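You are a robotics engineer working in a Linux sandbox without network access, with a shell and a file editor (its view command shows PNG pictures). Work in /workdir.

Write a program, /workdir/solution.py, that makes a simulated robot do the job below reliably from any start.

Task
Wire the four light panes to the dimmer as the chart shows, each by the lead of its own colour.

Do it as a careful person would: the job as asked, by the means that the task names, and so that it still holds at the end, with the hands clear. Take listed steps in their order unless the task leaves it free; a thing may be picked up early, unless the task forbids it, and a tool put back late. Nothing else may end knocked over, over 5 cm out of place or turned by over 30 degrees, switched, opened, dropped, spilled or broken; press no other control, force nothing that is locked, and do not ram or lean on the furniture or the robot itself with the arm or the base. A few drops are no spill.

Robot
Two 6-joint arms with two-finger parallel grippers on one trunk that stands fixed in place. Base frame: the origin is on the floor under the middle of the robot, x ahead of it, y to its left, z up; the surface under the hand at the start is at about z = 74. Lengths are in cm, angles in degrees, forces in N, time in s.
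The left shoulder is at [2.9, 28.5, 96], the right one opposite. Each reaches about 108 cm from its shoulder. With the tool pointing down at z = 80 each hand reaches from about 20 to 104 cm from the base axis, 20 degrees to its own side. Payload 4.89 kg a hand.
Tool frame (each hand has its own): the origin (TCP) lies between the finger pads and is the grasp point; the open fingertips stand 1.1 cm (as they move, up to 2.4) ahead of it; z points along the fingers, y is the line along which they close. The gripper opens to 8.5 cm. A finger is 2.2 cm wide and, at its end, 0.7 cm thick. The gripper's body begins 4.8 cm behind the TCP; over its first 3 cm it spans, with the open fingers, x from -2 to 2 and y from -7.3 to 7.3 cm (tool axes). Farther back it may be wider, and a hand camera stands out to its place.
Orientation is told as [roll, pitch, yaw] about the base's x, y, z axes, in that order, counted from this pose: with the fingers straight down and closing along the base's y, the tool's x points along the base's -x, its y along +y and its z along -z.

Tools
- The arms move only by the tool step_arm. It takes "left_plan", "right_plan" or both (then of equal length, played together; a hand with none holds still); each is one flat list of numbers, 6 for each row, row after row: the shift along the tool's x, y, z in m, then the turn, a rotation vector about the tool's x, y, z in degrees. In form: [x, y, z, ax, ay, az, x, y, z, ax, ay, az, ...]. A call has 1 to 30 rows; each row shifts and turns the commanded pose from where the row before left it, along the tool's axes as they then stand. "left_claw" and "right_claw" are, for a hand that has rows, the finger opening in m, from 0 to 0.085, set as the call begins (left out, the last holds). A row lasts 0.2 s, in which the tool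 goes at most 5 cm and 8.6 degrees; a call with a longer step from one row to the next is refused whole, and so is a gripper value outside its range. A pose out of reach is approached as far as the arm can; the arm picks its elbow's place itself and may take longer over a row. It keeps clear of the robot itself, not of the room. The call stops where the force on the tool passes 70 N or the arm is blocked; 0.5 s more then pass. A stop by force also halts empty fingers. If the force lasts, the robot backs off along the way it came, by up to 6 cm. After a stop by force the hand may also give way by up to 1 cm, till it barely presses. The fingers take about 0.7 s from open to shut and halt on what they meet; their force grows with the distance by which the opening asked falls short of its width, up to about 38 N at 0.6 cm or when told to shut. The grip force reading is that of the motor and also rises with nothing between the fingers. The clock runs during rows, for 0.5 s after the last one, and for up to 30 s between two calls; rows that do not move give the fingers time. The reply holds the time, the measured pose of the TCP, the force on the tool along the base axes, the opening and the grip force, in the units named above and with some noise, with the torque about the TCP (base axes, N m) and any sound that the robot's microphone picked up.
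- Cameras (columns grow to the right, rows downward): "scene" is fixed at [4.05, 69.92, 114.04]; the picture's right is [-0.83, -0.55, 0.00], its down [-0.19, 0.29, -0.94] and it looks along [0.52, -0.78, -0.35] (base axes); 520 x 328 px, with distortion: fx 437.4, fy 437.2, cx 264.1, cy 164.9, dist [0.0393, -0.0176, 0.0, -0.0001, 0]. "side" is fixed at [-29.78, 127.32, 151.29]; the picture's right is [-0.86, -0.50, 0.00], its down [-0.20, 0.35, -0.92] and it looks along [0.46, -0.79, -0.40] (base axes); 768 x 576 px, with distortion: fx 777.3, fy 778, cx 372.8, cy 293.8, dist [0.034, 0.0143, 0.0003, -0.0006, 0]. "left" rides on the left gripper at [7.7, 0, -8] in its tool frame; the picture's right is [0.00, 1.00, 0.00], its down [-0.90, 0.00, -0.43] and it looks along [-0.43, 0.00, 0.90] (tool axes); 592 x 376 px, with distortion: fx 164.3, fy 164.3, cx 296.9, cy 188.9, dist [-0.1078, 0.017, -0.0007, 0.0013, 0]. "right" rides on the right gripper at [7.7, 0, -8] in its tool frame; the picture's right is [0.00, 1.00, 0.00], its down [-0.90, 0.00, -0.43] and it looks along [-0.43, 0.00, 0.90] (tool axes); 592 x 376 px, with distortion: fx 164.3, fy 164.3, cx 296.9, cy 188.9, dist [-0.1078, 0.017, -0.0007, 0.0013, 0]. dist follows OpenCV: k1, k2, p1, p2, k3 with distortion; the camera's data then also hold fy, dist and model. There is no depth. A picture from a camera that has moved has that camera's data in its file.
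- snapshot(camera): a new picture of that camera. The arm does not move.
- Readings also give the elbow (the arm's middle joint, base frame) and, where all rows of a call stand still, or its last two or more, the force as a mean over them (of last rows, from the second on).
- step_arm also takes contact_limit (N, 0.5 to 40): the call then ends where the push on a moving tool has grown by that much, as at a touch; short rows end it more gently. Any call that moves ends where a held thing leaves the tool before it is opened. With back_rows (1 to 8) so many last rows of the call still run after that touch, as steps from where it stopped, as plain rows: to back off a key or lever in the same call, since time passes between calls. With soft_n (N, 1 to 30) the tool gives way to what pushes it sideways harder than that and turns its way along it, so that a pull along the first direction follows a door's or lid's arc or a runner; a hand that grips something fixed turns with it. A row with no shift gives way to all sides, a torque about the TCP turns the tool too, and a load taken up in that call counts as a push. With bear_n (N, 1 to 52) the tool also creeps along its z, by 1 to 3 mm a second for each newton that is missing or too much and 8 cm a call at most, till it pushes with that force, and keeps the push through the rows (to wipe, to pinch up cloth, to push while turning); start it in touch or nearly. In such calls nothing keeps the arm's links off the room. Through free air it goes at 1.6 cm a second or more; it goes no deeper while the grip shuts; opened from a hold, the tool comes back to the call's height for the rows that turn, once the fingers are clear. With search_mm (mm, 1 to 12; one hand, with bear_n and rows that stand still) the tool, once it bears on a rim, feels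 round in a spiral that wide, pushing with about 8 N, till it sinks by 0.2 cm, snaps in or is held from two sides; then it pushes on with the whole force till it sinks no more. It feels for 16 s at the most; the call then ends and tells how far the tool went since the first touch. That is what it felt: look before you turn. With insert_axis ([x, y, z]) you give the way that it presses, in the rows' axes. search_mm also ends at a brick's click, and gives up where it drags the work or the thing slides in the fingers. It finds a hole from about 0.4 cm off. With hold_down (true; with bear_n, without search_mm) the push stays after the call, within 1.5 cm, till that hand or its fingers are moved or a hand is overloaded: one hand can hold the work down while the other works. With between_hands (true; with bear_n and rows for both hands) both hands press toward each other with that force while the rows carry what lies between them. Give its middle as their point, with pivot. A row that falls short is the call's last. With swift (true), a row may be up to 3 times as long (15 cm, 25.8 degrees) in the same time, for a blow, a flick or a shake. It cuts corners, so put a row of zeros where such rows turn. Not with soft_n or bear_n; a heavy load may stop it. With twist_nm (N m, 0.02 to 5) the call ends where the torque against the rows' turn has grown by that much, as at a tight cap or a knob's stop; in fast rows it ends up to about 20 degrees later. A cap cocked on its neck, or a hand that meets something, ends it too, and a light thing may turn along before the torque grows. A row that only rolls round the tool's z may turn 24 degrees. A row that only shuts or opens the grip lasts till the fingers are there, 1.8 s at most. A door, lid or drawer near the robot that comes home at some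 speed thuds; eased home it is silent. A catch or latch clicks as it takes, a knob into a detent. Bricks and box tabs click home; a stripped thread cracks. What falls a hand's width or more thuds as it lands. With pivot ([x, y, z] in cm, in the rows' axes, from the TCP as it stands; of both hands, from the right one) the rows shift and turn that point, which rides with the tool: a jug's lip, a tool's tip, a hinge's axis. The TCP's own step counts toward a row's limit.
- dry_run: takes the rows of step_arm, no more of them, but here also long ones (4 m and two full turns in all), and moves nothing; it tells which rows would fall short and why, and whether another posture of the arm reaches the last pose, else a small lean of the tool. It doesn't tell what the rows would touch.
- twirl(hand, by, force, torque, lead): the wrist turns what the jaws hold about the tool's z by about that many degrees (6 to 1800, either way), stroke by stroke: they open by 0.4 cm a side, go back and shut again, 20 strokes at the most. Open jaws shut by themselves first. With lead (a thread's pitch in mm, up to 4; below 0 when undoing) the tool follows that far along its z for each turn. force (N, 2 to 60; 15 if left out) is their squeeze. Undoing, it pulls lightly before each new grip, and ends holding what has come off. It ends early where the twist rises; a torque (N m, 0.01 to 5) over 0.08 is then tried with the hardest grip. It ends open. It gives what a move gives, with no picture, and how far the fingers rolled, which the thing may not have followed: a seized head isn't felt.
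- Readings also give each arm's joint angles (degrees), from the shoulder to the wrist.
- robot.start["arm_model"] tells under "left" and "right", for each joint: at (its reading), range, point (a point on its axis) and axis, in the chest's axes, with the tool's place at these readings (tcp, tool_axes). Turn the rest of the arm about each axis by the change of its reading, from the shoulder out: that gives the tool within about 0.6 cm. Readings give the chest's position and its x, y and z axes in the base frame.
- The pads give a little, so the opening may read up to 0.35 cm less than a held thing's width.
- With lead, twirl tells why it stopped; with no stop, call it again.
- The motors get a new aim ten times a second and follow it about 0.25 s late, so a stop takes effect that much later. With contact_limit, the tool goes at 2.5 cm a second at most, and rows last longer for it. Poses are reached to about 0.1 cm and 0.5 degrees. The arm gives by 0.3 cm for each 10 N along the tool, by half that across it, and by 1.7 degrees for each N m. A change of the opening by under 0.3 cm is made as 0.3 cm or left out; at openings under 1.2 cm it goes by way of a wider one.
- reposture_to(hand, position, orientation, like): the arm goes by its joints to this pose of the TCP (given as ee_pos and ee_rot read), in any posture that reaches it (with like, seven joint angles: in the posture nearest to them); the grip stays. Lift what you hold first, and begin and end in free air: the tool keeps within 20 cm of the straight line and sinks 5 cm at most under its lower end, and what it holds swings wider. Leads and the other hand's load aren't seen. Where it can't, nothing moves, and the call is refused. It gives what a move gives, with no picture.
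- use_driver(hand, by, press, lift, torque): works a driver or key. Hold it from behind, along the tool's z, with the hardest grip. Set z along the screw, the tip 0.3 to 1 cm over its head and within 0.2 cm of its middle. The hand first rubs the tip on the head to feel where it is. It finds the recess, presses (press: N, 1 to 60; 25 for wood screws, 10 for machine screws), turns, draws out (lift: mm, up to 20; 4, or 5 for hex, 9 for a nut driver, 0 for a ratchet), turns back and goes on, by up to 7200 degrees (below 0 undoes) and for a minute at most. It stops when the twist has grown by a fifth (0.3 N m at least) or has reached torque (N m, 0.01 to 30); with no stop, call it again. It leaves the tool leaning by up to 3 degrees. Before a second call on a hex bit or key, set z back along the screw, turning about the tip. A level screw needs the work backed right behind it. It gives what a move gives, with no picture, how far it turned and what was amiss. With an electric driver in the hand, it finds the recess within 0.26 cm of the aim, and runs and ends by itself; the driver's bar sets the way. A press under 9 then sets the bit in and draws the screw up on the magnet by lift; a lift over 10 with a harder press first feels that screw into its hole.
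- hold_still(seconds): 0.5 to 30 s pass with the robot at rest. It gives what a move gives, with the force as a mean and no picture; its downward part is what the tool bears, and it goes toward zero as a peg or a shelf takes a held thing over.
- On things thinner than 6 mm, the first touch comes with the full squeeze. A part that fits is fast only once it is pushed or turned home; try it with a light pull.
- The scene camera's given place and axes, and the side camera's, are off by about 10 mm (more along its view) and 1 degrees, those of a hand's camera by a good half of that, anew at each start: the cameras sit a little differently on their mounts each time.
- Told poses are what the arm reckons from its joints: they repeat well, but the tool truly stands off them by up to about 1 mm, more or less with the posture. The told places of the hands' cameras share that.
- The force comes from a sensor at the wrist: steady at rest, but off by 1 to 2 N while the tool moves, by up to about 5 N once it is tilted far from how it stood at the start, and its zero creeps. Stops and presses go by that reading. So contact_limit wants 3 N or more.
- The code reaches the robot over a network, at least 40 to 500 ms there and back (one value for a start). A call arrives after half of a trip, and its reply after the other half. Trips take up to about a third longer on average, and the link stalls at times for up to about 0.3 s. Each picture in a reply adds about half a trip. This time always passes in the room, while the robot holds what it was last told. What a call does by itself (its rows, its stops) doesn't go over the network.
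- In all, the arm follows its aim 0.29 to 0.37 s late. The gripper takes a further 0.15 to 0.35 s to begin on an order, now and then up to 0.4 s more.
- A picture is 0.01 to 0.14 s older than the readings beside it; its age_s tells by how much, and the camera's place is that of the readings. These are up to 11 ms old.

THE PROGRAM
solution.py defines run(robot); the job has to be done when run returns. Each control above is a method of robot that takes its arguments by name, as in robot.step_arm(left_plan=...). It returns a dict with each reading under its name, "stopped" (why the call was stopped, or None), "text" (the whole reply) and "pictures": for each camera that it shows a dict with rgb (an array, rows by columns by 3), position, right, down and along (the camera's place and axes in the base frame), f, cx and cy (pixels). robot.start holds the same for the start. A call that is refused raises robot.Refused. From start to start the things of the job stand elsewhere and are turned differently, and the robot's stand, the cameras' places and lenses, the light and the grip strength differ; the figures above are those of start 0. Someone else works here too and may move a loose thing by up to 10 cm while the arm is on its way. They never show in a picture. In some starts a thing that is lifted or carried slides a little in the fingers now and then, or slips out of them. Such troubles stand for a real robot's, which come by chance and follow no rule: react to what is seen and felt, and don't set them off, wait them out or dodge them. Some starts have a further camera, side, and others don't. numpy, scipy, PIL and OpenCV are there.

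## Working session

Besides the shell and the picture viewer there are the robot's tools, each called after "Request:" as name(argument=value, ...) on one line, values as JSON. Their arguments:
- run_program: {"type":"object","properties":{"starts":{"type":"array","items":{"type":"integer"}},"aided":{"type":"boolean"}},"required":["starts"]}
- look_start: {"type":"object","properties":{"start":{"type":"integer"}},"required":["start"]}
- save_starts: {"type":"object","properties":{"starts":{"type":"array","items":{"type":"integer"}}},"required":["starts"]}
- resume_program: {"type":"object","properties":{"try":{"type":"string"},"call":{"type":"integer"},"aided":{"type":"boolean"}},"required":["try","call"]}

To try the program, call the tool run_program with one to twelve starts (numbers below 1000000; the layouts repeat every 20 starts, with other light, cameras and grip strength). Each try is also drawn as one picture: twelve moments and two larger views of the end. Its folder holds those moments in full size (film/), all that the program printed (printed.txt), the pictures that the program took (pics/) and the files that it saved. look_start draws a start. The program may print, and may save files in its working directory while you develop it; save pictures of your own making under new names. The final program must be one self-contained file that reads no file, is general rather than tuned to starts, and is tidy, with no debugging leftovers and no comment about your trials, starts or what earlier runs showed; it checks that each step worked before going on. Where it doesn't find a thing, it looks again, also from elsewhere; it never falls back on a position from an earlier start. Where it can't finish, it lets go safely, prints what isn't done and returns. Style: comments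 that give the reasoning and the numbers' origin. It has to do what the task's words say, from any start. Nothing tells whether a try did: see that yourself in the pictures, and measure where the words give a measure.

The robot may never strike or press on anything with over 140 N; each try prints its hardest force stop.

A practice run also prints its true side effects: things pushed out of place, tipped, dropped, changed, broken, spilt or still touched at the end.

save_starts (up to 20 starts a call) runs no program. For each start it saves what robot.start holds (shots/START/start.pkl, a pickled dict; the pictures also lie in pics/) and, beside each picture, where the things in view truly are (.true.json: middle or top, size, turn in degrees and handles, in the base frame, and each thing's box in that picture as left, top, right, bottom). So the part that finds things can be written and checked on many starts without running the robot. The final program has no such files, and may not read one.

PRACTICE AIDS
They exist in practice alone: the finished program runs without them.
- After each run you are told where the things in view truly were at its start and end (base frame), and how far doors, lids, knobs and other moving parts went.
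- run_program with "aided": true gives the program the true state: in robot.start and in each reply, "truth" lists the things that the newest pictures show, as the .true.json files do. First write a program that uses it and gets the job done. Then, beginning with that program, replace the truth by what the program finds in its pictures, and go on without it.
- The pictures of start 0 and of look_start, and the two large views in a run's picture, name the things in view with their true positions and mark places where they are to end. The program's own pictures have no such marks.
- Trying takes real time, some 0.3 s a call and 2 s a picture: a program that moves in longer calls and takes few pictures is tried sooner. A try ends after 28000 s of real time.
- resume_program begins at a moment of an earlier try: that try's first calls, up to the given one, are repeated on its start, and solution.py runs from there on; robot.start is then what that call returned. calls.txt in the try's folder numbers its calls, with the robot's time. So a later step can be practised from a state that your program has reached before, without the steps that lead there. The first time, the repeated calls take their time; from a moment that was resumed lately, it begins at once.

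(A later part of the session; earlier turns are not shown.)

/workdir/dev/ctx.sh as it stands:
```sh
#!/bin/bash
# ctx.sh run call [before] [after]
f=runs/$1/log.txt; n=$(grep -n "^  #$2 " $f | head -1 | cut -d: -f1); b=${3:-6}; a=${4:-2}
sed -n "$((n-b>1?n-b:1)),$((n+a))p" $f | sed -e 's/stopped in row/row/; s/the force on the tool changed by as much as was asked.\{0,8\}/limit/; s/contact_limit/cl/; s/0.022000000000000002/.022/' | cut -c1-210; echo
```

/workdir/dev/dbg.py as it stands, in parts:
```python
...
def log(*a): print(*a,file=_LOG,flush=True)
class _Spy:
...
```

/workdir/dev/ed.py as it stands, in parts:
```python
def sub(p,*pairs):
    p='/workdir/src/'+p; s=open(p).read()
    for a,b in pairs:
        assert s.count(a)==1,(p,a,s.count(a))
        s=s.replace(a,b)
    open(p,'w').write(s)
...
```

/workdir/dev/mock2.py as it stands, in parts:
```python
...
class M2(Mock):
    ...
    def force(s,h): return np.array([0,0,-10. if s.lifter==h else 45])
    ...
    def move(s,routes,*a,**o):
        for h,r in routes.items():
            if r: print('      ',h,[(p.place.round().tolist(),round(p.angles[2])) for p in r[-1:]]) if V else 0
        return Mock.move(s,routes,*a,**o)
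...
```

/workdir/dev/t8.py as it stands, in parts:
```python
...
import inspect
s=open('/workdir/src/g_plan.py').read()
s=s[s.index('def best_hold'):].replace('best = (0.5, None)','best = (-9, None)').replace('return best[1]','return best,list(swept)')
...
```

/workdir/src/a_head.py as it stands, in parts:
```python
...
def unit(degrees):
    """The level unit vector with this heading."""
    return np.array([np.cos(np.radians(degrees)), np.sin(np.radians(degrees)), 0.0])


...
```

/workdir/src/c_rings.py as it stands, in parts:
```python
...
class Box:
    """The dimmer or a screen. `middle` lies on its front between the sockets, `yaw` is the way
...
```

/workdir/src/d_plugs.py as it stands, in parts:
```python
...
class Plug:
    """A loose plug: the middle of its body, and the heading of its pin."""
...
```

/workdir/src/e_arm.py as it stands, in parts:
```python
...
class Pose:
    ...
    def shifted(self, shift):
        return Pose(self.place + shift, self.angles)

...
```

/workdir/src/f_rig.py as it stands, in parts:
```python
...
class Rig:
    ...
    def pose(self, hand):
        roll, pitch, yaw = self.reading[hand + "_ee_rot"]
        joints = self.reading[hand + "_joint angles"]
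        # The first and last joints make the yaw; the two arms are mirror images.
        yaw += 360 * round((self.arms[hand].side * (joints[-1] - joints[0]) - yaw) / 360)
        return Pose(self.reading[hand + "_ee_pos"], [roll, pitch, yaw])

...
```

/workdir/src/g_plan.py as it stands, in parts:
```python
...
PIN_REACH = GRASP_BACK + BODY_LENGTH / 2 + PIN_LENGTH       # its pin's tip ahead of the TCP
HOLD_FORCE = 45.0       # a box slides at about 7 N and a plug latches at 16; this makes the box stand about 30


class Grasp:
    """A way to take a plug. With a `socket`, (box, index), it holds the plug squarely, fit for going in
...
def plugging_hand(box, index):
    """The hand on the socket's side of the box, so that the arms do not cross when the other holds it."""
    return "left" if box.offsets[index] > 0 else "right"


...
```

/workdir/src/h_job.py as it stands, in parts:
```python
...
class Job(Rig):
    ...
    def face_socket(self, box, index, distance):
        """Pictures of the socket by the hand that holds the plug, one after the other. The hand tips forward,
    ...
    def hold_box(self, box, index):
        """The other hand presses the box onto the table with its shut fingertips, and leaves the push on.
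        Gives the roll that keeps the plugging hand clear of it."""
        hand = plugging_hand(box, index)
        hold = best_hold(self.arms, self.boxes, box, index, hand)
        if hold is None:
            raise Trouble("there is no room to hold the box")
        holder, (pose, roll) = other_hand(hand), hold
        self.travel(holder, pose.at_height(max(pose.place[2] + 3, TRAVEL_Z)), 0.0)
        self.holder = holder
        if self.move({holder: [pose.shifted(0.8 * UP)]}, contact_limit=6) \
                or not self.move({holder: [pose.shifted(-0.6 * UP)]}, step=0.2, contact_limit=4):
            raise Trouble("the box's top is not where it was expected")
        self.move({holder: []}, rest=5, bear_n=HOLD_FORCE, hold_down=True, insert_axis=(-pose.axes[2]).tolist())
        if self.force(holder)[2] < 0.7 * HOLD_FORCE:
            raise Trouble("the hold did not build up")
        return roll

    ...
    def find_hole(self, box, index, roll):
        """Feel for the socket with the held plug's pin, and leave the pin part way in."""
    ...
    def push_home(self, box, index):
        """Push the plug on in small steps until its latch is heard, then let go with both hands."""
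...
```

```bash
cd /workdir; dev/ctx.sh 025_start22 150 29 1 | cut -c1-125;  dev/ctx.sh 025_start22 478 30 1 | cut -c1-125
```

```text
  #123 t266/356 L 5r [47.92,5.59,86.65] [-0.1,-30.2,-1.5] F[1.2,0.2,-0.5] g1.08 {'cl': 4.5}  rF[-14,-3,46]
  #124 snap left
> find_hole (Box(white [52.96,0.71,78.27] -1.6 []) 1 0.00)
  #125 t268/360 L 1r [48.29,4.94,86.18] [-0.3,-22.6,-1.4] F[1.4,0.9,-0.1] g1.08 {'cl': 4.5}  rF[-13,-3,46]
  #126 t269/362 L 1r [48.61,4.30,85.88] [0.1,-15.0,-1.6] F[1.1,0.6,-0.6] g1.08 {'cl': 4.5}  rF[-13,-3,46]
  #127 t270/363 L 1r [48.98,3.78,85.32] [0.0,-7.4,-1.6] F[0.6,0.5,-0.5] g1.08 {'cl': 4.5}  rF[-13,-3,46]
  #128 t271/365 L 1r [49.25,3.14,85.07] [0.0,-0.3,-1.1] F[0.1,-0.1,0.4] g1.08 {'cl': 4.5}  rF[-13,-3,47]
  #129 t274/369 L 3r [49.27,3.11,80.19] [-0.2,0.1,-1.6] F[0.0,-0.2,0.0] g1.08 {'cl': 4.5}  rF[-13,-3,46]
  #130 t274/370 L 1r [49.56,3.10,80.13] [0.2,0.2,-1.6] F[0.0,0.1,-0.1] g1.08 {'cl': 12}  rF[-13,-2,47]
  #131 t278/375 L 13r [50.85,3.09,80.23] [-0.1,0.3,-1.6] F[-8.9,1.8,2.3] g1.08 {'cl': 11}  rF[-12,-3,46]
> push_home (Box(white [52.96,0.71,78.27] -1.6 []) 1)
  #132 t279/377 L 3r [51.06,3.07,80.17] [0.0,-0.3,-1.6] F[-6.5,0.3,0.8] g1.08   rF[-12,-3,46]
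  #133 t280/378 L 3r [51.08,3.07,80.18] [0.0,0.0,-1.6] F[-11.0,1.3,2.5] g1.08   rF[-12,-2,45]
  #134 t282/380 L 3r [51.10,3.06,80.19] [0.1,0.2,-1.5] F[-15.3,3.0,3.8] g1.08   rF[-11,-2,45]
  #135 t283/381 L 2r [51.08,3.09,80.14] [-0.4,-1.2,-1.6] F[-16.1,1.6,3.3] g1.08   rF[-11,-2,45]
  #136 t284/384 L 3r [51.18,3.11,80.25] [0.2,1.2,-1.7] F[-14.4,1.4,0.7] g1.08   rF[-11,-2,45]
  #137 t286/386 L 3r [51.33,3.19,80.19] [-0.1,0.5,-1.7] F[-15.2,1.8,0.8] g1.08   rF[-10,-1,45]
  #138 t287/388 L 2r [51.34,3.24,80.16] [-0.3,-0.1,-2.8] F[-15.9,2.5,1.3] g1.08   rF[-10,-1,45]
  #139 t288/390 L 3r [51.41,3.17,80.15] [0.0,0.2,0.0] F[-14.8,4.3,0.2] g1.08   rF[-10,-0,44]
  #140 t290/392 L 3r [51.48,3.25,80.04] [-0.3,-2.6,-1.6] F[-12.9,1.6,-0.2] g1.08   rF[-10,-0,44]
  #141 t291/394 L 4r [51.65,3.27,80.11] [0.2,-0.2,-1.7] F[-15.2,3.9,0.6] g1.08   rF[-9,-0,44]
  #142 t292/396 L 3r [51.84,3.31,80.13] [0.1,2.3,-1.5] F[-14.1,3.5,-1.8] g1.08   rF[-8,0,44]
  #143 t294/399 L 3r [51.91,3.38,80.05] [-0.2,0.6,-1.6] F[-14.4,4.2,-1.0] g1.08   rF[-7,1,44]
  #144 t295/401 L 3r [52.05,3.48,80.04] [-0.1,-0.2,-3.9] F[-15.2,3.6,0.5] g1.08   rF[-7,1,44]
  #145 t296/403 L 3r [52.09,3.38,80.05] [-0.4,0.0,0.1] F[-14.7,5.0,-1.3] g1.12   rF[-7,1,44]
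  #146 t298/405 L 3r [52.11,3.41,80.00] [0.0,-1.9,-0.9] F[-16.3,4.1,0.0] g1.08   rF[-7,1,44]
  #147 t300/408 L 5r [52.39,3.51,80.05] [0.1,1.8,-1.7] F[-17.5,5.1,-0.8] g1.08   rF[-6,2,43]
  #148 t301/411 L 5r [52.42,3.52,80.05] [0.1,1.8,-1.7] F[-16.7,5.4,-1.3] g1.08   rF[-6,2,43]
  #149 t303/413 L 6r [52.15,3.42,80.03] [-0.4,-1.1,-1.5] F[13.2,0.1,-8.3] g1.08   rF[-8,1,45]
  #150 t307/419 L 14r [47.92,3.48,80.43] [-0.5,-0.8,-1.4] F[0.9,-0.2,-0.4] g1.08   rF[-7,0,44]
! TROUBLE in push_home : the plug did not latch

  #449 t935/1230 L 3r [49.84,3.55,80.20] [0.0,0.0,-3.7] F[0.2,-0.4,1.6] g1.08 {'cl': 4.5}  rF[-12,-2,46]
  #450 t936/1232 L 1r [50.11,3.54,80.15] [0.0,0.1,-3.7] F[-0.2,-0.4,0.8] g1.08 {'cl': 12}  rF[-12,-3,46]
  #451 t940/1236 L 13r [51.07,3.50,80.11] [-0.1,0.2,-3.8] F[-1.1,-0.7,0.6] g1.08 {'cl': 11} STOP row 13 (left hand): limit rF
  #452 t941/1238 L 2r [50.21,3.46,80.21] [0.2,-0.3,-3.7] F[0.8,-0.1,0.7] g1.08   rF[-12,-2,46]
  #453 t942/1240 L 1r [50.07,3.52,80.45] [-0.1,0.1,-3.7] F[0.3,-0.2,0.7] g1.08 {'cl': 12}  rF[-12,-2,46]
  #454 t945/1245 L 14r [51.27,3.47,80.55] [-0.2,0.0,-3.8] F[-0.4,-1.8,2.0] g1.08 {'cl': 11} STOP row 13 (left hand): limit rF
> push_home (Box(white [53.44,1.00,78.26] -3.7 [0, 2]) 1)
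  #455 t946/1246 L 3r [51.28,3.46,80.56] [-0.1,0.2,-3.8] F[-4.3,-0.5,2.8] g1.08   rF[-11,-2,45]
  #456 t948/1247 L 3r [51.29,3.46,80.55] [-0.1,0.0,-3.7] F[-8.1,1.0,3.4] g1.08   rF[-11,-2,45]
  #457 t949/1249 L 3r [51.36,3.44,80.53] [-0.1,0.3,-3.8] F[-13.2,0.9,4.7] g1.08   rF[-10,-2,45]
  #458 t951/1250 L 3r [51.39,3.45,80.53] [-0.2,0.4,-3.9] F[-16.0,0.0,5.1] g1.08   rF[-10,-2,44]
  #459 t952/1252 L 2r [51.36,3.42,80.47] [-0.1,-1.7,-3.4] F[-15.1,2.4,5.0] g1.08   rF[-10,-2,45]
  #460 t953/1254 L 4r [51.50,3.44,80.59] [-0.2,1.7,-4.0] F[-16.3,1.5,2.7] g1.08   rF[-10,-2,45]
  #461 t954/1256 L 2r [51.45,3.51,80.52] [-0.4,0.1,-5.1] F[-16.2,1.3,1.8] g1.08   rF[-9,-2,44]
  #462 t956/1259 L 3r [51.54,3.45,80.51] [0.1,0.0,-2.2] F[-14.3,2.7,1.0] g1.08   rF[-9,-2,44]
  #463 t957/1262 L 3r [51.65,3.56,80.49] [-0.3,0.1,-3.8] F[-16.7,3.5,1.5] g1.08   rF[-8,-1,44]
  #464 t959/1263 L 3r [51.54,3.55,80.39] [0.0,-2.7,-3.7] F[-15.2,3.1,2.4] g1.08   rF[-8,-1,44]
  #465 t960/1267 L 5r [51.84,3.59,80.62] [-0.2,2.4,-3.8] F[-15.1,1.6,1.1] g1.08   rF[-7,-1,44]
  #466 t962/1269 L 3r [51.77,3.71,80.52] [-0.4,0.3,-6.3] F[-16.5,1.5,0.8] g1.08   rF[-7,-1,44]
  #467 t963/1272 L 4r [51.78,3.52,80.48] [0.0,-0.2,-1.4] F[-15.5,3.8,1.7] g1.08   rF[-6,-1,44]
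  #468 t964/1274 L 3r [51.83,3.65,80.44] [-0.2,-1.9,-3.2] F[-15.7,3.1,1.1] g1.08   rF[-6,0,44]
  #469 t966/1277 L 5r [52.10,3.75,80.59] [-0.1,1.9,-4.0] F[-15.6,4.5,-0.1] g1.08   rF[-5,1,44]
  #470 t968/1280 L 3r [52.20,3.87,80.51] [-0.2,0.2,-5.4] F[-18.7,7.7,2.5] g1.08   rF[-4,1,43]
  #471 t969/1281 L 3r [52.19,3.76,80.49] [-0.2,0.0,-1.9] F[-16.8,6.7,0.4] g1.08   rF[-4,1,43]
  #472 t970/1285 L 3r [52.30,3.91,80.39] [-0.3,-2.0,-3.8] F[-16.7,6.9,0.8] g1.08   rF[-3,2,43]
  #473 t972/1287 L 5r [52.59,3.94,80.58] [0.0,1.7,-3.7] F[-16.7,6.3,0.3] g1.08   rF[-2,2,43]
  #474 t973/1289 L 3r [52.77,4.10,80.49] [-0.2,0.4,-5.4] F[-15.4,8.4,0.3] g1.08   rF[-2,3,45]
  #475 t975/1292 L 3r [52.79,4.02,80.47] [-0.1,-0.1,-2.1] F[-18.7,10.2,1.0] g1.08   rF[-1,3,45]
  #476 t976/1294 L 5r [52.82,4.02,80.47] [-0.1,-0.1,-2.0] F[-17.7,10.4,1.0] g1.08   rF[-1,3,44]
  #477 t978/1296 L 6r [52.36,3.77,80.73] [-0.9,-1.3,-4.0] F[0.1,0.3,0.5] g1.08   rF[-2,3,45]
  #478 t982/1302 L 12r [48.87,4.00,80.81] [-0.9,-1.4,-4.0] F[0.4,-0.3,1.1] g1.08   rF[-2,3,45]
! TROUBLE in push_home : the plug did not latch
```

```bash
cd /workdir; ls -t dev | head -40; for f in dev/w1.py dev/w2.py; do echo "== $f"; cat $f | head -50; done
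```

```text
t12.py
t13.py
mock2.py
dbg.py
w3.py
mock.py
t19.py
t18.py
t16.py
t17.py
w2.py
w1.py
t15.py
pulls.py
t14.py
rp.py
pic.py
boxes.py
t10.py
t11.py
ed.py
t9.py
cache.py
takes.py
push.py
t8.py
t6.py
t7.py
e3.py
ov.py
ctx.sh
t.png
e2.py
e1.py
mk.sh
t1.py
t5.py
v6.py
v5.py
t4.py
== dev/w1.py

# ======== wiggle experiment
import pickle as _pk
def run(robot):
    st=robot.start; print('t',st['t'],[k for k in st if 'model' in k or 'chest' in k])
    cases={144:([59.11,25.54,78.28],-13.6,'left'),271:([56.00,0.48,78.27],2.6,'left'),501:([55.21,-9.54,78.28],-2.9,'left')}
    mid,yaw,hand=cases[min(cases,key=lambda t:abs(t-st['t']))]
    if 'arm_model' not in st: st['arm_model']=_pk.load(open('/workdir/survey/0.pkl','rb'))['start']['arm_model']
    J=Job(robot); box=Box(('a','b'),mid,yaw); J.held=Grasp(Plug('red',np.zeros(3),0,1),hand,J.pose(hand)); inward=unit(yaw); left=unit(yaw+90)
    R=np.array([inward,left,UP])
    def show(tag):
        p=J.pose(hand); F=J.force(hand); M=np.array(J.reading[hand+'_moment'])
        r=p.axes@[-(PIN_REACH-0.5),0,PLUG_DROP]/100
        print(f'{tag:12s} d{J.depth(box):.2f} ang',p.angles.round(1),'F',(R@F).round(1),'Mpin',(R@(M-np.cross(r,F))).round(3),'SNAP' if J.heard('snap') else '')
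        return J.heard('snap')
    show('start')
    while -J.force(hand)@inward<16:
        push=-J.force(hand)@inward
        J.move({hand:[J.pose(hand).shifted(0.17*inward+0.008*(J.force(hand)+push*inward))]},step=0.1,rest=1)
        if show('push'): return
    for dp,dy in ((-1.5,0),(-1.5,0),(3,0),(1.5,0),(-1.5,0),(0,2),(0,-2),(0,-2),(0,2)):
        p=J.pose(hand); pin=[-(PIN_REACH-0.5),0,PLUG_DROP]
        q=Pose(p.place+p.axes@pin,p.angles+[0,dp,dy]); q=q.shifted(-q.axes@pin)
        push=-J.force(hand)@inward
        J.move({hand:[q.shifted(inward*np.clip((17-push)*0.03,-.1,.17))]},rest=2)
        if show(f'tilt {dp} {dy}'): return
== dev/w2.py

def run(robot):
    import re
    st=robot.start
    cases={144:([59.11,25.54,78.28],-13.6,'left'),271:([56.00,0.48,78.27],2.6,'left'),501:([55.21,-9.54,78.28],-2.9,'left'),**MORE}
    mid,yaw,hand=cases[min(cases,key=lambda t:abs(t-st['t']))]
    spy=_Spy(robot); J=Job(spy); box=Box(('a','b'),mid,yaw); J.held=Grasp(Plug('red',np.zeros(3),0,1),hand,J.pose(hand)); J.holder=other_hand(hand)
    try: J.push_home(box,0)
    except Trouble as e: print(e)
    print(re.sub(r' t\d+/\d+| g1\S+','',open('log.txt').read()))
MORE={}
```

```bash
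cd /workdir; python - <<'E'
import re,glob,numpy as np
rows=[]
for f in sorted(glob.glob('runs/02[45]_*/log.txt')):
    L=open(f).read()
    for m in re.finditer(r"> hold_box \(Box\((\w+) \[.*?\] (\S+) .*\) (\d)\)\n.*?F\[(.*?)\].*\n.*?F\[(.*?)\].*\n.*\n  #\d+ \S+ (\w) \d+r \[(.*?)\] \[(.*?)\] F\[(.*?)\] g0.0 \{'bear",L):
        F0=np.array(eval(m.group(5))); F=np.array(eval(m.group(9))); y=np.radians(float(m.group(2)))
        d=F-F0; rows.append((m.group(1),int(m.group(3)),d[0]*np.cos(y)+d[1]*np.sin(y),-d[0]*np.sin(y)+d[1]*np.cos(y),d[2]))
for k in sorted({r[:2] for r in rows}):
    X=np.array([r[2:] for r in rows if r[:2]==k]); print(k,len(X),'mean',X.mean(0).round(1),'min',X.min(0).round(1),'max',X.max(0).round(1))
E
dev/ctx.sh 025_start22 123 8 0 | cut -c1-200; grep -n "follow_box" runs/025_start22/log.txt | sed -n 8,12p; dev/ctx.sh 025_start22 444 9 0 | cut -c1-200
```

```text
('green', 0) 23 mean [-6.8 -5.8 43.5] min [-9.8 -9.7 41.4] max [-3.4 -1.  46.6]
('green', 1) 25 mean [-5.5 -2.1 44.4] min [-9.  -6.1 42.3] max [-3.   0.6 48.4]
('red', 0) 25 mean [-5.7  1.7 43.8] min [-10.9  -3.6  40.5] max [-3.3  4.1 46. ]
('red', 1) 23 mean [-6.5  5.8 43.7] min [-8.9  1.3 42.1] max [-3.8  8.6 46.3]
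('white', 0) 25 mean [-10.4  -6.   44.5] min [-11.5  -9.3  42.5] max [-8.1 -3.9 45.7]
('white', 1) 25 mean [-11.7  -4.8  44.1] min [-13.9  -7.2  42.2] max [-8.  -1.9 47.9]
('white', 2) 22 mean [-11.2   4.7  44.3] min [-13.7   1.1  42.6] max [-3.6 10.9 46.4]
('white', 3) 23 mean [-10.8   5.2  44.1] min [-12.4   2.7  42.1] max [-9.6  8.4 45.3]
  #118 snap left
< follow_box True Box(white [52.93,0.66,78.27] -1.4 [])
> hold_box (Box(white [52.93,0.66,78.27] -1.4 []) 1)
  #119 t257/345 R 19r [57.70,-6.42,85.94] [12.2,11.6,1.2] F[0.3,1.0,0.2] g0.0 {'right_claw': 0.0} 
  #120 t258/346 R 1r [57.74,-6.51,83.72] [12.2,11.6,1.2] F[0.1,1.5,0.2] g0.0 {'cl': 6} 
  #121 t260/348 R 8r [57.75,-6.48,83.16] [12.2,11.6,1.2] F[0.4,1.3,0.9] g0.0 {'cl': 4} STOP row 5 (right hand): limit
  #122 t262/350 R 5r [57.77,-6.49,83.09] [12.4,11.1,1.3] F[-13.2,-3.0,43.8] g0.0 {'bear_n': 45.0, 'hold_down': True, 'insert_axis': [-0.203, -0.208, 0.957]} 
< hold_box 0.00 
  #123 t266/356 L 5r [47.92,5.59,86.65] [-0.1,-30.2,-1.5] F[1.2,0.2,-0.5] g1.08 {'cl': 4.5}  rF[-14,-3,46]

134:< follow_box True Box(white [52.95,0.67,78.24] -1.6 [])
135:< follow_box True Box(red [56.38,-24.05,78.26] 0.1 [])
136:< follow_box True Box(green [51.41,25.53,78.27] -9.6 [0])
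166:< follow_box True Box(white [52.93,0.66,78.27] -1.4 [])
218:< follow_box True Box(white [53.39,0.95,78.25] -3.7 [])
  #438 snap left
< follow_box True Box(white [53.43,0.95,78.27] -3.5 [0, 2])
> hold_box (Box(white [53.43,0.95,78.27] -3.5 [0, 2]) 1)
  #439 t919/1205 R 19r [57.84,-6.37,85.80] [12.1,11.7,-0.8] F[0.9,2.0,0.3] g0.0 {'right_claw': 0.0} 
  #440 t920/1206 R 1r [57.90,-6.34,83.75] [12.1,11.8,-1.4] F[0.8,1.1,0.1] g0.0 {'cl': 6} 
  #441 t922/1208 R 8r [58.02,-6.35,83.14] [12.1,11.8,-1.3] F[0.6,1.4,0.3] g0.0 {'cl': 4} STOP row 5 (right hand): limit
  #442 t924/1210 R 5r [58.04,-6.36,83.09] [12.4,11.3,-1.0] F[-13.4,-3.0,45.9] g0.0 {'bear_n': 45.0, 'hold_down': True, 'insert_axis': [-0.203, -0.208, 0.957]} 
< hold_box 0.00 
  #443 t928/1217 L 5r [48.65,6.01,86.61] [0.0,-30.1,-3.6] F[0.7,0.2,-0.2] g1.08 {'cl': 4.5}  rF[-13,-3,46]
  #444 snap left
```

```bash
cd /workdir; PYTHONPATH=dev python - <<'E'
from ed import *
sub('h_job.py',
('''        self.move({holder: []}, rest=5, bear_n=HOLD_FORCE, hold_down=True, insert_axis=(-pose.axes[2]).tolist())
''','''        idle, press = self.force(holder), dict(bear_n=HOLD_FORCE, hold_down=True, insert_axis=(-pose.axes[2]).tolist())
        self.move({holder: []}, rest=5, **press)
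        # As it bends, the arm also shoves the box on with 5 to 14 N, which would add to the plug's push.
        # So it is drawn back until it pulls against that push instead.
        shove = (self.force(holder) - idle - HOLD_PULL * unit(box.yaw)) * [1, 1, 0]
        self.move({holder: [self.pose(holder).shifted(ARM_GIVE * shove)]}, step=0.25, rest=3, **press)
'''))
sub('g_plan.py',
('''HOLD_FORCE = 45.0       # a box slides at about 7 N and a plug latches at 16; this makes the box stand about 30
''','''HOLD_FORCE = 45.0       # a box slides at about 7 N and a plug latches at 16; this makes the box stand about 30
HOLD_PULL = 8.0         # the holding hand also draws the box towards the plug, by half of what that takes
ARM_GIVE = 0.04         # cm for each newton, sideways at the fingertips
'''))
E
cat > dev/w4.py <<'E'

def run(robot):
    import re
    st=robot.start; spy=_Spy(robot); J=Job(spy)
    case=min(CASES,key=lambda c:abs(c[0]-st['t'])); _,bs,bi,index,roll=case
    J.boxes=[Box(k,m,y) for k,m,y in bs]; box=J.boxes[bi]; hand=plugging_hand(box,index)
    J.held=Grasp(Plug('red',np.zeros(3),0,1),hand,J.pose(hand))
    try:
        roll=J.hold_box(box,index); next(J.face_socket(box,index,19.5)); J.find_hole(box,index,roll); J.push_home(box,index)
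    except Trouble as e: print(e)
    print(re.sub(r' t\d+/\d+| g1\S+|, .insert_axis.*\]','',open('log.txt').read()))
W,R,G=('white',)*4,('red','blue'),('green','amber')
CASES=[(255,[(W,[52.96,0.71,78.27],-1.6),(R,[56.38,-24.05,78.26],.1),(G,[51.41,25.53,78.27],-9.6)],0,1,0),
(915,[(W,[53.44,1.0,78.27],-3.7),(R,[56.38,-24.05,78.26],.1),(G,[51.41,25.53,78.27],-9.6)],0,1,0)]
E
dev/mk.sh dev/dbg.py dev/w4.py; grep -n "class Box" -A16 src/c_rings.py
```

```text
7:class Box:
8-    """The dimmer or a screen. `middle` lies on its front between the sockets, `yaw` is the way
9-    in which plugs go in, and `kinds` are its rings from the robot's left to its right."""
10-
11-    def __init__(self, kinds, middle, yaw):
12-        self.kinds, self.middle, self.yaw = kinds, np.array(middle, float), yaw
13-        self.is_dimmer = len(kinds) == 4
14-        self.width = DIMMER_WIDTH if self.is_dimmer else SCREEN_WIDTH
15-        pitch = DIMMER_PITCH if self.is_dimmer else SCREEN_PITCH
16-        self.offsets = pitch * ((len(kinds) - 1) / 2 - np.arange(len(kinds)))
17-        self.plugged = {}       # socket index -> colour of the plug in it
18-
19-    def at(self, behind, left, up=0.0):
20-        """A point told from the middle of the front."""
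21-        return self.middle + behind * unit(self.yaw) + left * unit(self.yaw + 90) + up * UP
22-
23-    def socket(self, index):
```

Request:
resume_program(try="025_start22", call=118, aided=true)

```text
start 22: the program ran to its end; ended at 301 s after 31 calls; force stops 0; side effects: none; picture: runs/026_start22/film.png
truly, at the start (base frame, cm): green lead middle [43.0, -26.3, 74.3]; green plug middle [46.3, -12.2, 74.5], turned 158.0 degrees; green plug middle [50.7, -13.9, 74.5], turned 156.0 degrees; amber lead middle [37.0, 20.1, 74.3]; amber plug middle [28.5, 8.0, 74.5], turned 155.0 degrees; amber plug middle [33.2, 6.2, 74.5], turned 159.0 degrees; red lead middle [42.8, 15.1, 74.2]; red plug middle [40.5, 0.7, 74.5], turned 4.0 degrees; red plug middle [45.3, 0.7, 74.5], turned 10.0 degrees; blue lead middle [39.9, -23.7, 74.3]; blue plug middle [29.9, -13.0, 74.5], turned 34.0 degrees; blue plug middle [34.0, -10.4, 74.5], turned 34.0 degrees; green and amber screen middle [56.0, 24.8, 83.9], turned -100.0 degrees; wiring chart middle [77.0, 8.6, 91.3], turned -91.0 degrees; red and blue screen middle [61.0, -24.0, 83.9], turned -90.0 degrees; brass thumb nut middle [60.5, 40.0, 74.7], turned 90.0 degrees
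truly, at the end (base frame, cm): green lead middle [41.3, 17.8, 75.9]; green plug middle [51.3, 30.8, 78.2], turned 78.0 degrees; green plug middle [52.0, 3.1, 78.2], turned 89.0 degrees; amber lead middle [37.0, 20.1, 74.3]; amber plug middle [28.6, 8.0, 74.6], turned 154.0 degrees; amber plug middle [33.2, 6.2, 74.6], turned 158.0 degrees; red lead middle [42.8, 15.1, 74.2]; red plug middle [40.5, 0.7, 74.6], turned 26.0 degrees; red plug middle [45.3, 0.7, 74.6], turned 37.0 degrees; blue lead middle [45.0, -10.1, 74.2]; blue plug middle [29.9, -10.3, 74.6], turned -85.0 degrees; blue plug middle [32.3, -8.4, 74.6], turned -76.0 degrees; dimmer middle [57.5, 0.6, 77.3], turned -92.0 degrees; red and blue screen middle [61.0, -24.0, 83.9], turned -90.0 degrees; green and amber screen middle [56.0, 24.8, 83.9], turned -100.0 degrees; wiring chart middle [77.0, 8.6, 91.3], turned -91.0 degrees
0.1] g0.0 {'cl': 6} 
  #3 R 7r [57.75,-6.40,83.16] [12.1,11.7,0.8] F[0.5,1.2,0.6] g0.0 {'cl': 4} STOP row 5 (right hand): limit
  #4 R 5r [57.74,-6.40,83.07] [12.4,11.2,0.9] F[-12.8,-2.7,44.1] g0.0 {'bear_n': 45.0, 'hold_down': True} 
  #5 R 7r [57.66,-6.42,83.07] [13.1,9.9,1.0] F[5.6,1.2,46.1] g0.0 {'bear_n': 45.0, 'hold_down': True} 
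< hold_box 0.00 
  #6 L 5r [48.03,5.60,86.65] [-0.1,-30.2,-1.5] F[1.2,0.3,-0.7] {'cl': 4.5}  rF[6,1,46]
  #7 snap left
> find_hole (Box(white [52.96,0.71,78.27] -1.6 []) 1 0.00)
  #8 L 1r [48.34,4.98,86.22] [0.2,-22.4,-1.6] F[1.3,1.1,-0.5] {'cl': 4.5}  rF[5,1,46]
  #9 L 1r [48.62,4.35,85.86] [-0.4,-15.0,-1.4] F[0.8,0.3,-0.2] {'cl': 4.5}  rF[5,1,46]
  #10 L 1r [48.94,3.81,85.38] [0.1,-7.7,-1.5] F[0.7,0.4,0.3] {'cl': 4.5}  rF[5,1,46]
  #11 L 1r [49.33,3.09,85.03] [-0.2,0.0,-1.9] F[0.3,0.1,-0.2] {'cl': 4.5}  rF[5,1,46]
  #12 L 3r [49.26,3.14,80.17] [0.3,0.2,-1.4] F[0.2,0.0,0.4] {'cl': 4.5}  rF[5,1,46]
  #13 L 1r [49.58,3.10,80.23] [-0.1,-0.1,-1.9] F[0.0,-0.2,0.0] {'cl': 12}  rF[5,1,46]
  #14 L 13r [50.85,3.07,80.23] [0.0,0.2,-1.3] F[-9.0,2.5,1.8] {'cl': 11}  rF[6,1,46]
> push_home (Box(white [52.96,0.71,78.27] -1.6 []) 1)
  #15 L 3r [51.03,3.06,80.19] [0.3,0.2,-1.8] F[-8.4,1.0,-0.7]   rF[5,1,46]
  #16 L 3r [51.07,3.07,80.19] [-0.2,0.2,-1.8] F[-12.2,1.7,0.8]   rF[6,1,45]
  #17 L 3r [51.07,3.06,80.19] [-0.2,0.2,-1.3] F[-16.0,2.4,1.5]   rF[6,1,45]
  #18 L 2r [51.06,3.08,80.13] [0.1,-1.8,-1.8] F[-15.4,1.1,1.9]   rF[6,1,45]
  #19 L 4r [51.20,3.06,80.22] [0.2,1.5,-1.6] F[-16.8,1.4,0.6]   rF[6,1,45]
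  #20 L 3r [51.17,3.15,80.16] [-0.1,0.3,-3.0] F[-14.3,1.2,0.8]   rF[5,3,45]
  #21 L 3r [51.18,3.10,80.16] [-0.1,0.2,-1.7] F[-18.8,3.3,0.1]   rF[5,3,45]
  #22 L 3r [51.18,3.02,80.15] [0.0,-0.3,-0.1] F[-16.7,-0.1,-0.6]   rF[6,3,45]
  #23 L 3r [51.25,3.07,80.05] [0.1,-2.7,-1.4] F[-11.0,0.2,-0.2]   rF[6,3,46]
  #24 L 4r [51.38,3.10,80.14] [-0.1,-0.1,-1.7] F[-17.1,1.6,0.3]   rF[5,3,45]
  #25 L 3r [51.51,3.08,80.15] [0.2,2.7,-1.8] F[-13.3,-0.9,-3.2]   rF[5,3,46]
  #26 L 3r [51.70,3.10,80.06] [-0.2,-0.1,-1.4] F[-9.0,0.5,-2.5]   rF[5,3,46]
  #27 L 3r [51.86,3.08,80.06] [0.1,0.0,-1.5] F[-11.1,0.9,-0.7]   heard: snap rF[5,3,46]
  #28 L 1r [51.99,3.14,80.08] [0.0,-0.2,-1.6] F[-7.0,2.7,-0.8] g2.11 {'left_claw': 0.022}  rF[5,3,46]
  #29 L 3r [52.01,3.10,82.51] [0.0,-0.2,-1.7] F[-5.7,0.1,-4.5] g2.16   rF[5,3,46]
  #30 R 3r [57.08,-6.47,85.50] [12.5,11.8,0.9] F[0.0,1.3,-0.5] g0.0  
  #31 L 1r [49.27,3.16,84.97] [-0.2,-0.7,-1.5] F[0.8,-0.3,-0.5] g2.16
```

```bash
cd /workdir; cat > dev/push2.py <<'E'
import re,glob,sys,numpy as np
for f in sorted(glob.glob(f'/workdir/runs/{sys.argv[1]}*/log.txt')):
    L=open(f).read(); out=[]
    for m in re.finditer(r"> push_home \(Box\((\w+) \[(.*?)\] (\S+) .*\) (\d)\)\n((?:  #.*\n)+)",L):
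        mid=np.array(eval(m.group(2))); y=np.radians(float(m.group(3))); u=np.array([np.cos(y),np.sin(y),0]); F=[];D=[];snap=None
        for l in m.group(5).splitlines():
            g=re.search(r'r \[(.*?)\] \[(.*?)\] F\[(.*?)\] g(\S+)',l); p=np.array(eval(g.group(1))); F.append(-np.array(eval(g.group(3)))@u); D.append((p-mid)@u+2.95)
            if 'snap' in l: snap=len(F); break
        out.append(f'{snap or "X"}:{max(F):.0f}N/{D[-1] if snap else max(D):.1f}')
    print(f.split('/')[3][4:],*out)
E
python dev/push2.py 02[45]
```

```text
start10 5:14N/1.5 5:14N/1.5 4:13N/1.3 5:15N/1.3 7:15N/1.7 5:16N/1.4 9:19N/1.3 6:16N/1.5
start11 4:14N/1.4 5:14N/1.4 3:13N/1.2 3:14N/1.3 6:14N/1.6 5:13N/1.6 6:15N/1.6 5:13N/1.5
start12 5:15N/1.4 5:15N/1.5 4:13N/1.4 4:16N/1.3 5:14N/1.4 5:13N/1.4 5:15N/1.5 3:12N/1.2
start14 3:14N/1.2 3:13N/1.2 7:15N/1.7 5:13N/1.5 6:15N/1.5 5:14N/1.4 6:14N/1.6
start16
start17 6:15N/1.6 10:19N/1.4 6:15N/1.4 5:13N/1.5 6:12N/1.6 6:13N/1.6 11:17N/1.5 4:14N/1.4
start18 6:17N/1.5 7:15N/1.5 6:16N/1.4 6:16N/1.5 5:16N/1.4 7:15N/1.7 10:16N/1.8 5:16N/1.3
start19 4:13N/1.3 6:16N/1.6 5:16N/1.4 4:14N/1.4 14:20N/1.7 6:17N/1.4 7:16N/1.7 6:16N/1.4
start5 4:14N/1.4 4:14N/1.3 5:15N/1.3 5:14N/1.6 4:14N/1.5 6:16N/1.4 5:15N/1.4 4:17N/1.3
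start6 9:17N/1.5 6:15N/1.6 7:16N/1.6 6:16N/1.5 5:14N/1.5 5:15N/1.3 X:20N/1.9 6:16N/1.4 6:15N/1.6 6:16N/1.5
start7 4:14N/1.4 5:15N/1.3 5:13N/1.5 4:13N/1.3 10:18N/1.6 4:15N/1.4 5:14N/1.5 6:16N/1.6
start8 4:12N/1.4 5:15N/1.4 4:14N/1.4 5:13N/1.5 6:14N/1.6 6:14N/1.6 6:15N/1.5 15:19N/1.8
start20 6:15N/1.6 6:15N/1.6 5:14N/1.5 4:14N/1.5 4:13N/1.3 4:15N/1.2 5:15N/1.5 4:15N/1.2
start21 5:16N/1.3 4:11N/1.4 5:14N/1.4 4:16N/1.2 5:13N/1.5 3:13N/1.2 6:15N/1.6 4:13N/1.4
start22 4:15N/1.3 X:18N/2.3 4:14N/1.4 5:14N/1.6 7:14N/1.6 4:14N/1.5 5:15N/1.4 X:19N/2.1 4:14N/1.4 6:16N/1.6
start23 5:15N/1.5 5:15N/1.4 5:15N/1.4 6:15N/1.7 3:13N/1.2 5:15N/1.5 4:14N/1.5 4:12N/1.4
start24 13:20N/1.7 5:14N/1.5 5:15N/1.3 4:14N/1.3 X:19N/1.7 10:17N/1.6 5:13N/1.4 5:16N/1.3 15:19N/1.7
start28 6:14N/1.6 5:14N/1.5 6:15N/1.6 5:15N/1.3 4:14N/1.4 5:15N/1.3 4:14N/1.3 20:20N/1.8
start29 5:14N/1.4 4:14N/1.4 5:14N/1.6 10:19N/1.7 4:15N/1.3 4:13N/1.4 5:14N/1.4 3:13N/1.3
start33 7:15N/1.6 6:15N/1.5 5:16N/1.3 4:14N/1.4 6:15N/1.6 6:15N/1.5 14:19N/1.6 5:14N/1.5
start34 5:14N/1.5 4:13N/1.3 5:15N/1.5 4:14N/1.3 10:15N/1.7 5:14N/1.5 5:16N/1.4 6:17N/1.4
start35 4:14N/1.5 5:16N/1.3 4:14N/1.5 6:15N/1.6 X:20N/1.5 6:14N/1.6 5:15N/1.4 4:16N/1.1 10:19N/1.4
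start36 5:14N/1.5 5:14N/1.6 4:13N/1.4 5:17N/1.3 5:15N/1.5 4:14N/1.4 5:13N/1.5 6:16N/1.5
start39 11:18N/1.8 5:13N/1.4 5:15N/1.5 5:13N/1.5 6:16N/1.6 4:14N/1.4 4:14N/1.5 5:16N/1.4
```

```bash
cd /workdir && ls && wc -l src/*.py && cat src/a_head.py
```

```text
__pycache__
dev
pics
runs
shots
solution.py
src
src_v1
src_v2
src_v3
start0
survey
   47 src/a_head.py
   84 src/b_view.py
  167 src/c_rings.py
  216 src/d_plugs.py
  131 src/e_arm.py
  116 src/f_rig.py
  173 src/g_plan.py
  557 src/h_job.py
 1491 total
"""Wire four light panes to a dimmer with two arms.

The hand cameras find the socket rings and are calibrated on them; the chart
gives the order of the colours. Each plug is then picked off the table and
pushed into its socket by one hand while the other hand holds the box down.
Lengths are in cm, angles in degrees and forces in N, all in the base frame
unless said otherwise.
"""
import collections
import contextlib
import functools
import itertools

import cv2
import numpy as np
from scipy.optimize import least_squares
from scipy.spatial.transform import Rotation

HANDS = ("left", "right")
UP = np.array([0.0, 0.0, 1.0])

# The things of the job, measured on their pictures and by touch.
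TABLE_Z = 74.0
SOCKET_HEIGHT = 4.27            # every socket's middle above the table
BOX_HEIGHT, BOX_DEPTH = 6.6, 9.0    # the dimmer, and the foot of a screen
FRAME_HEIGHT, FRAME_FROM, FRAME_THICKNESS = 19.8, 5.6, 1.4      # a screen's frame: its top; its front behind the foot's
DIMMER_WIDTH, SCREEN_WIDTH = 19.6, 21.6
DIMMER_PITCH, SCREEN_PITCH = 4.6, 10.2      # from one socket to the next
PLUG_RADIUS, BODY_LENGTH, PIN_LENGTH, RELIEF_LENGTH = 0.55, 2.6, 1.4, 1.0

# Hue (degrees in the chroma plane, the table counting as white) and usual chroma of the four colours.
COLOURS = {"red": (28.0, 0.30), "amber": (60.0, 0.28), "green": (167.0, 0.20), "blue": (-105.0, 0.30)}


def unit(degrees):
    """The level unit vector with this heading."""
    return np.array([np.cos(np.radians(degrees)), np.sin(np.radians(degrees)), 0.0])


def wrap(degrees):
    return (degrees + 180.0) % 360.0 - 180.0


def attitude(roll, pitch, yaw):
    """The tool's axes (columns) for an orientation as the robot tells it."""
    return Rotation.from_euler("xyz", [roll, pitch, yaw], degrees=True).as_matrix() @ np.diag([-1.0, 1.0, -1.0])
```

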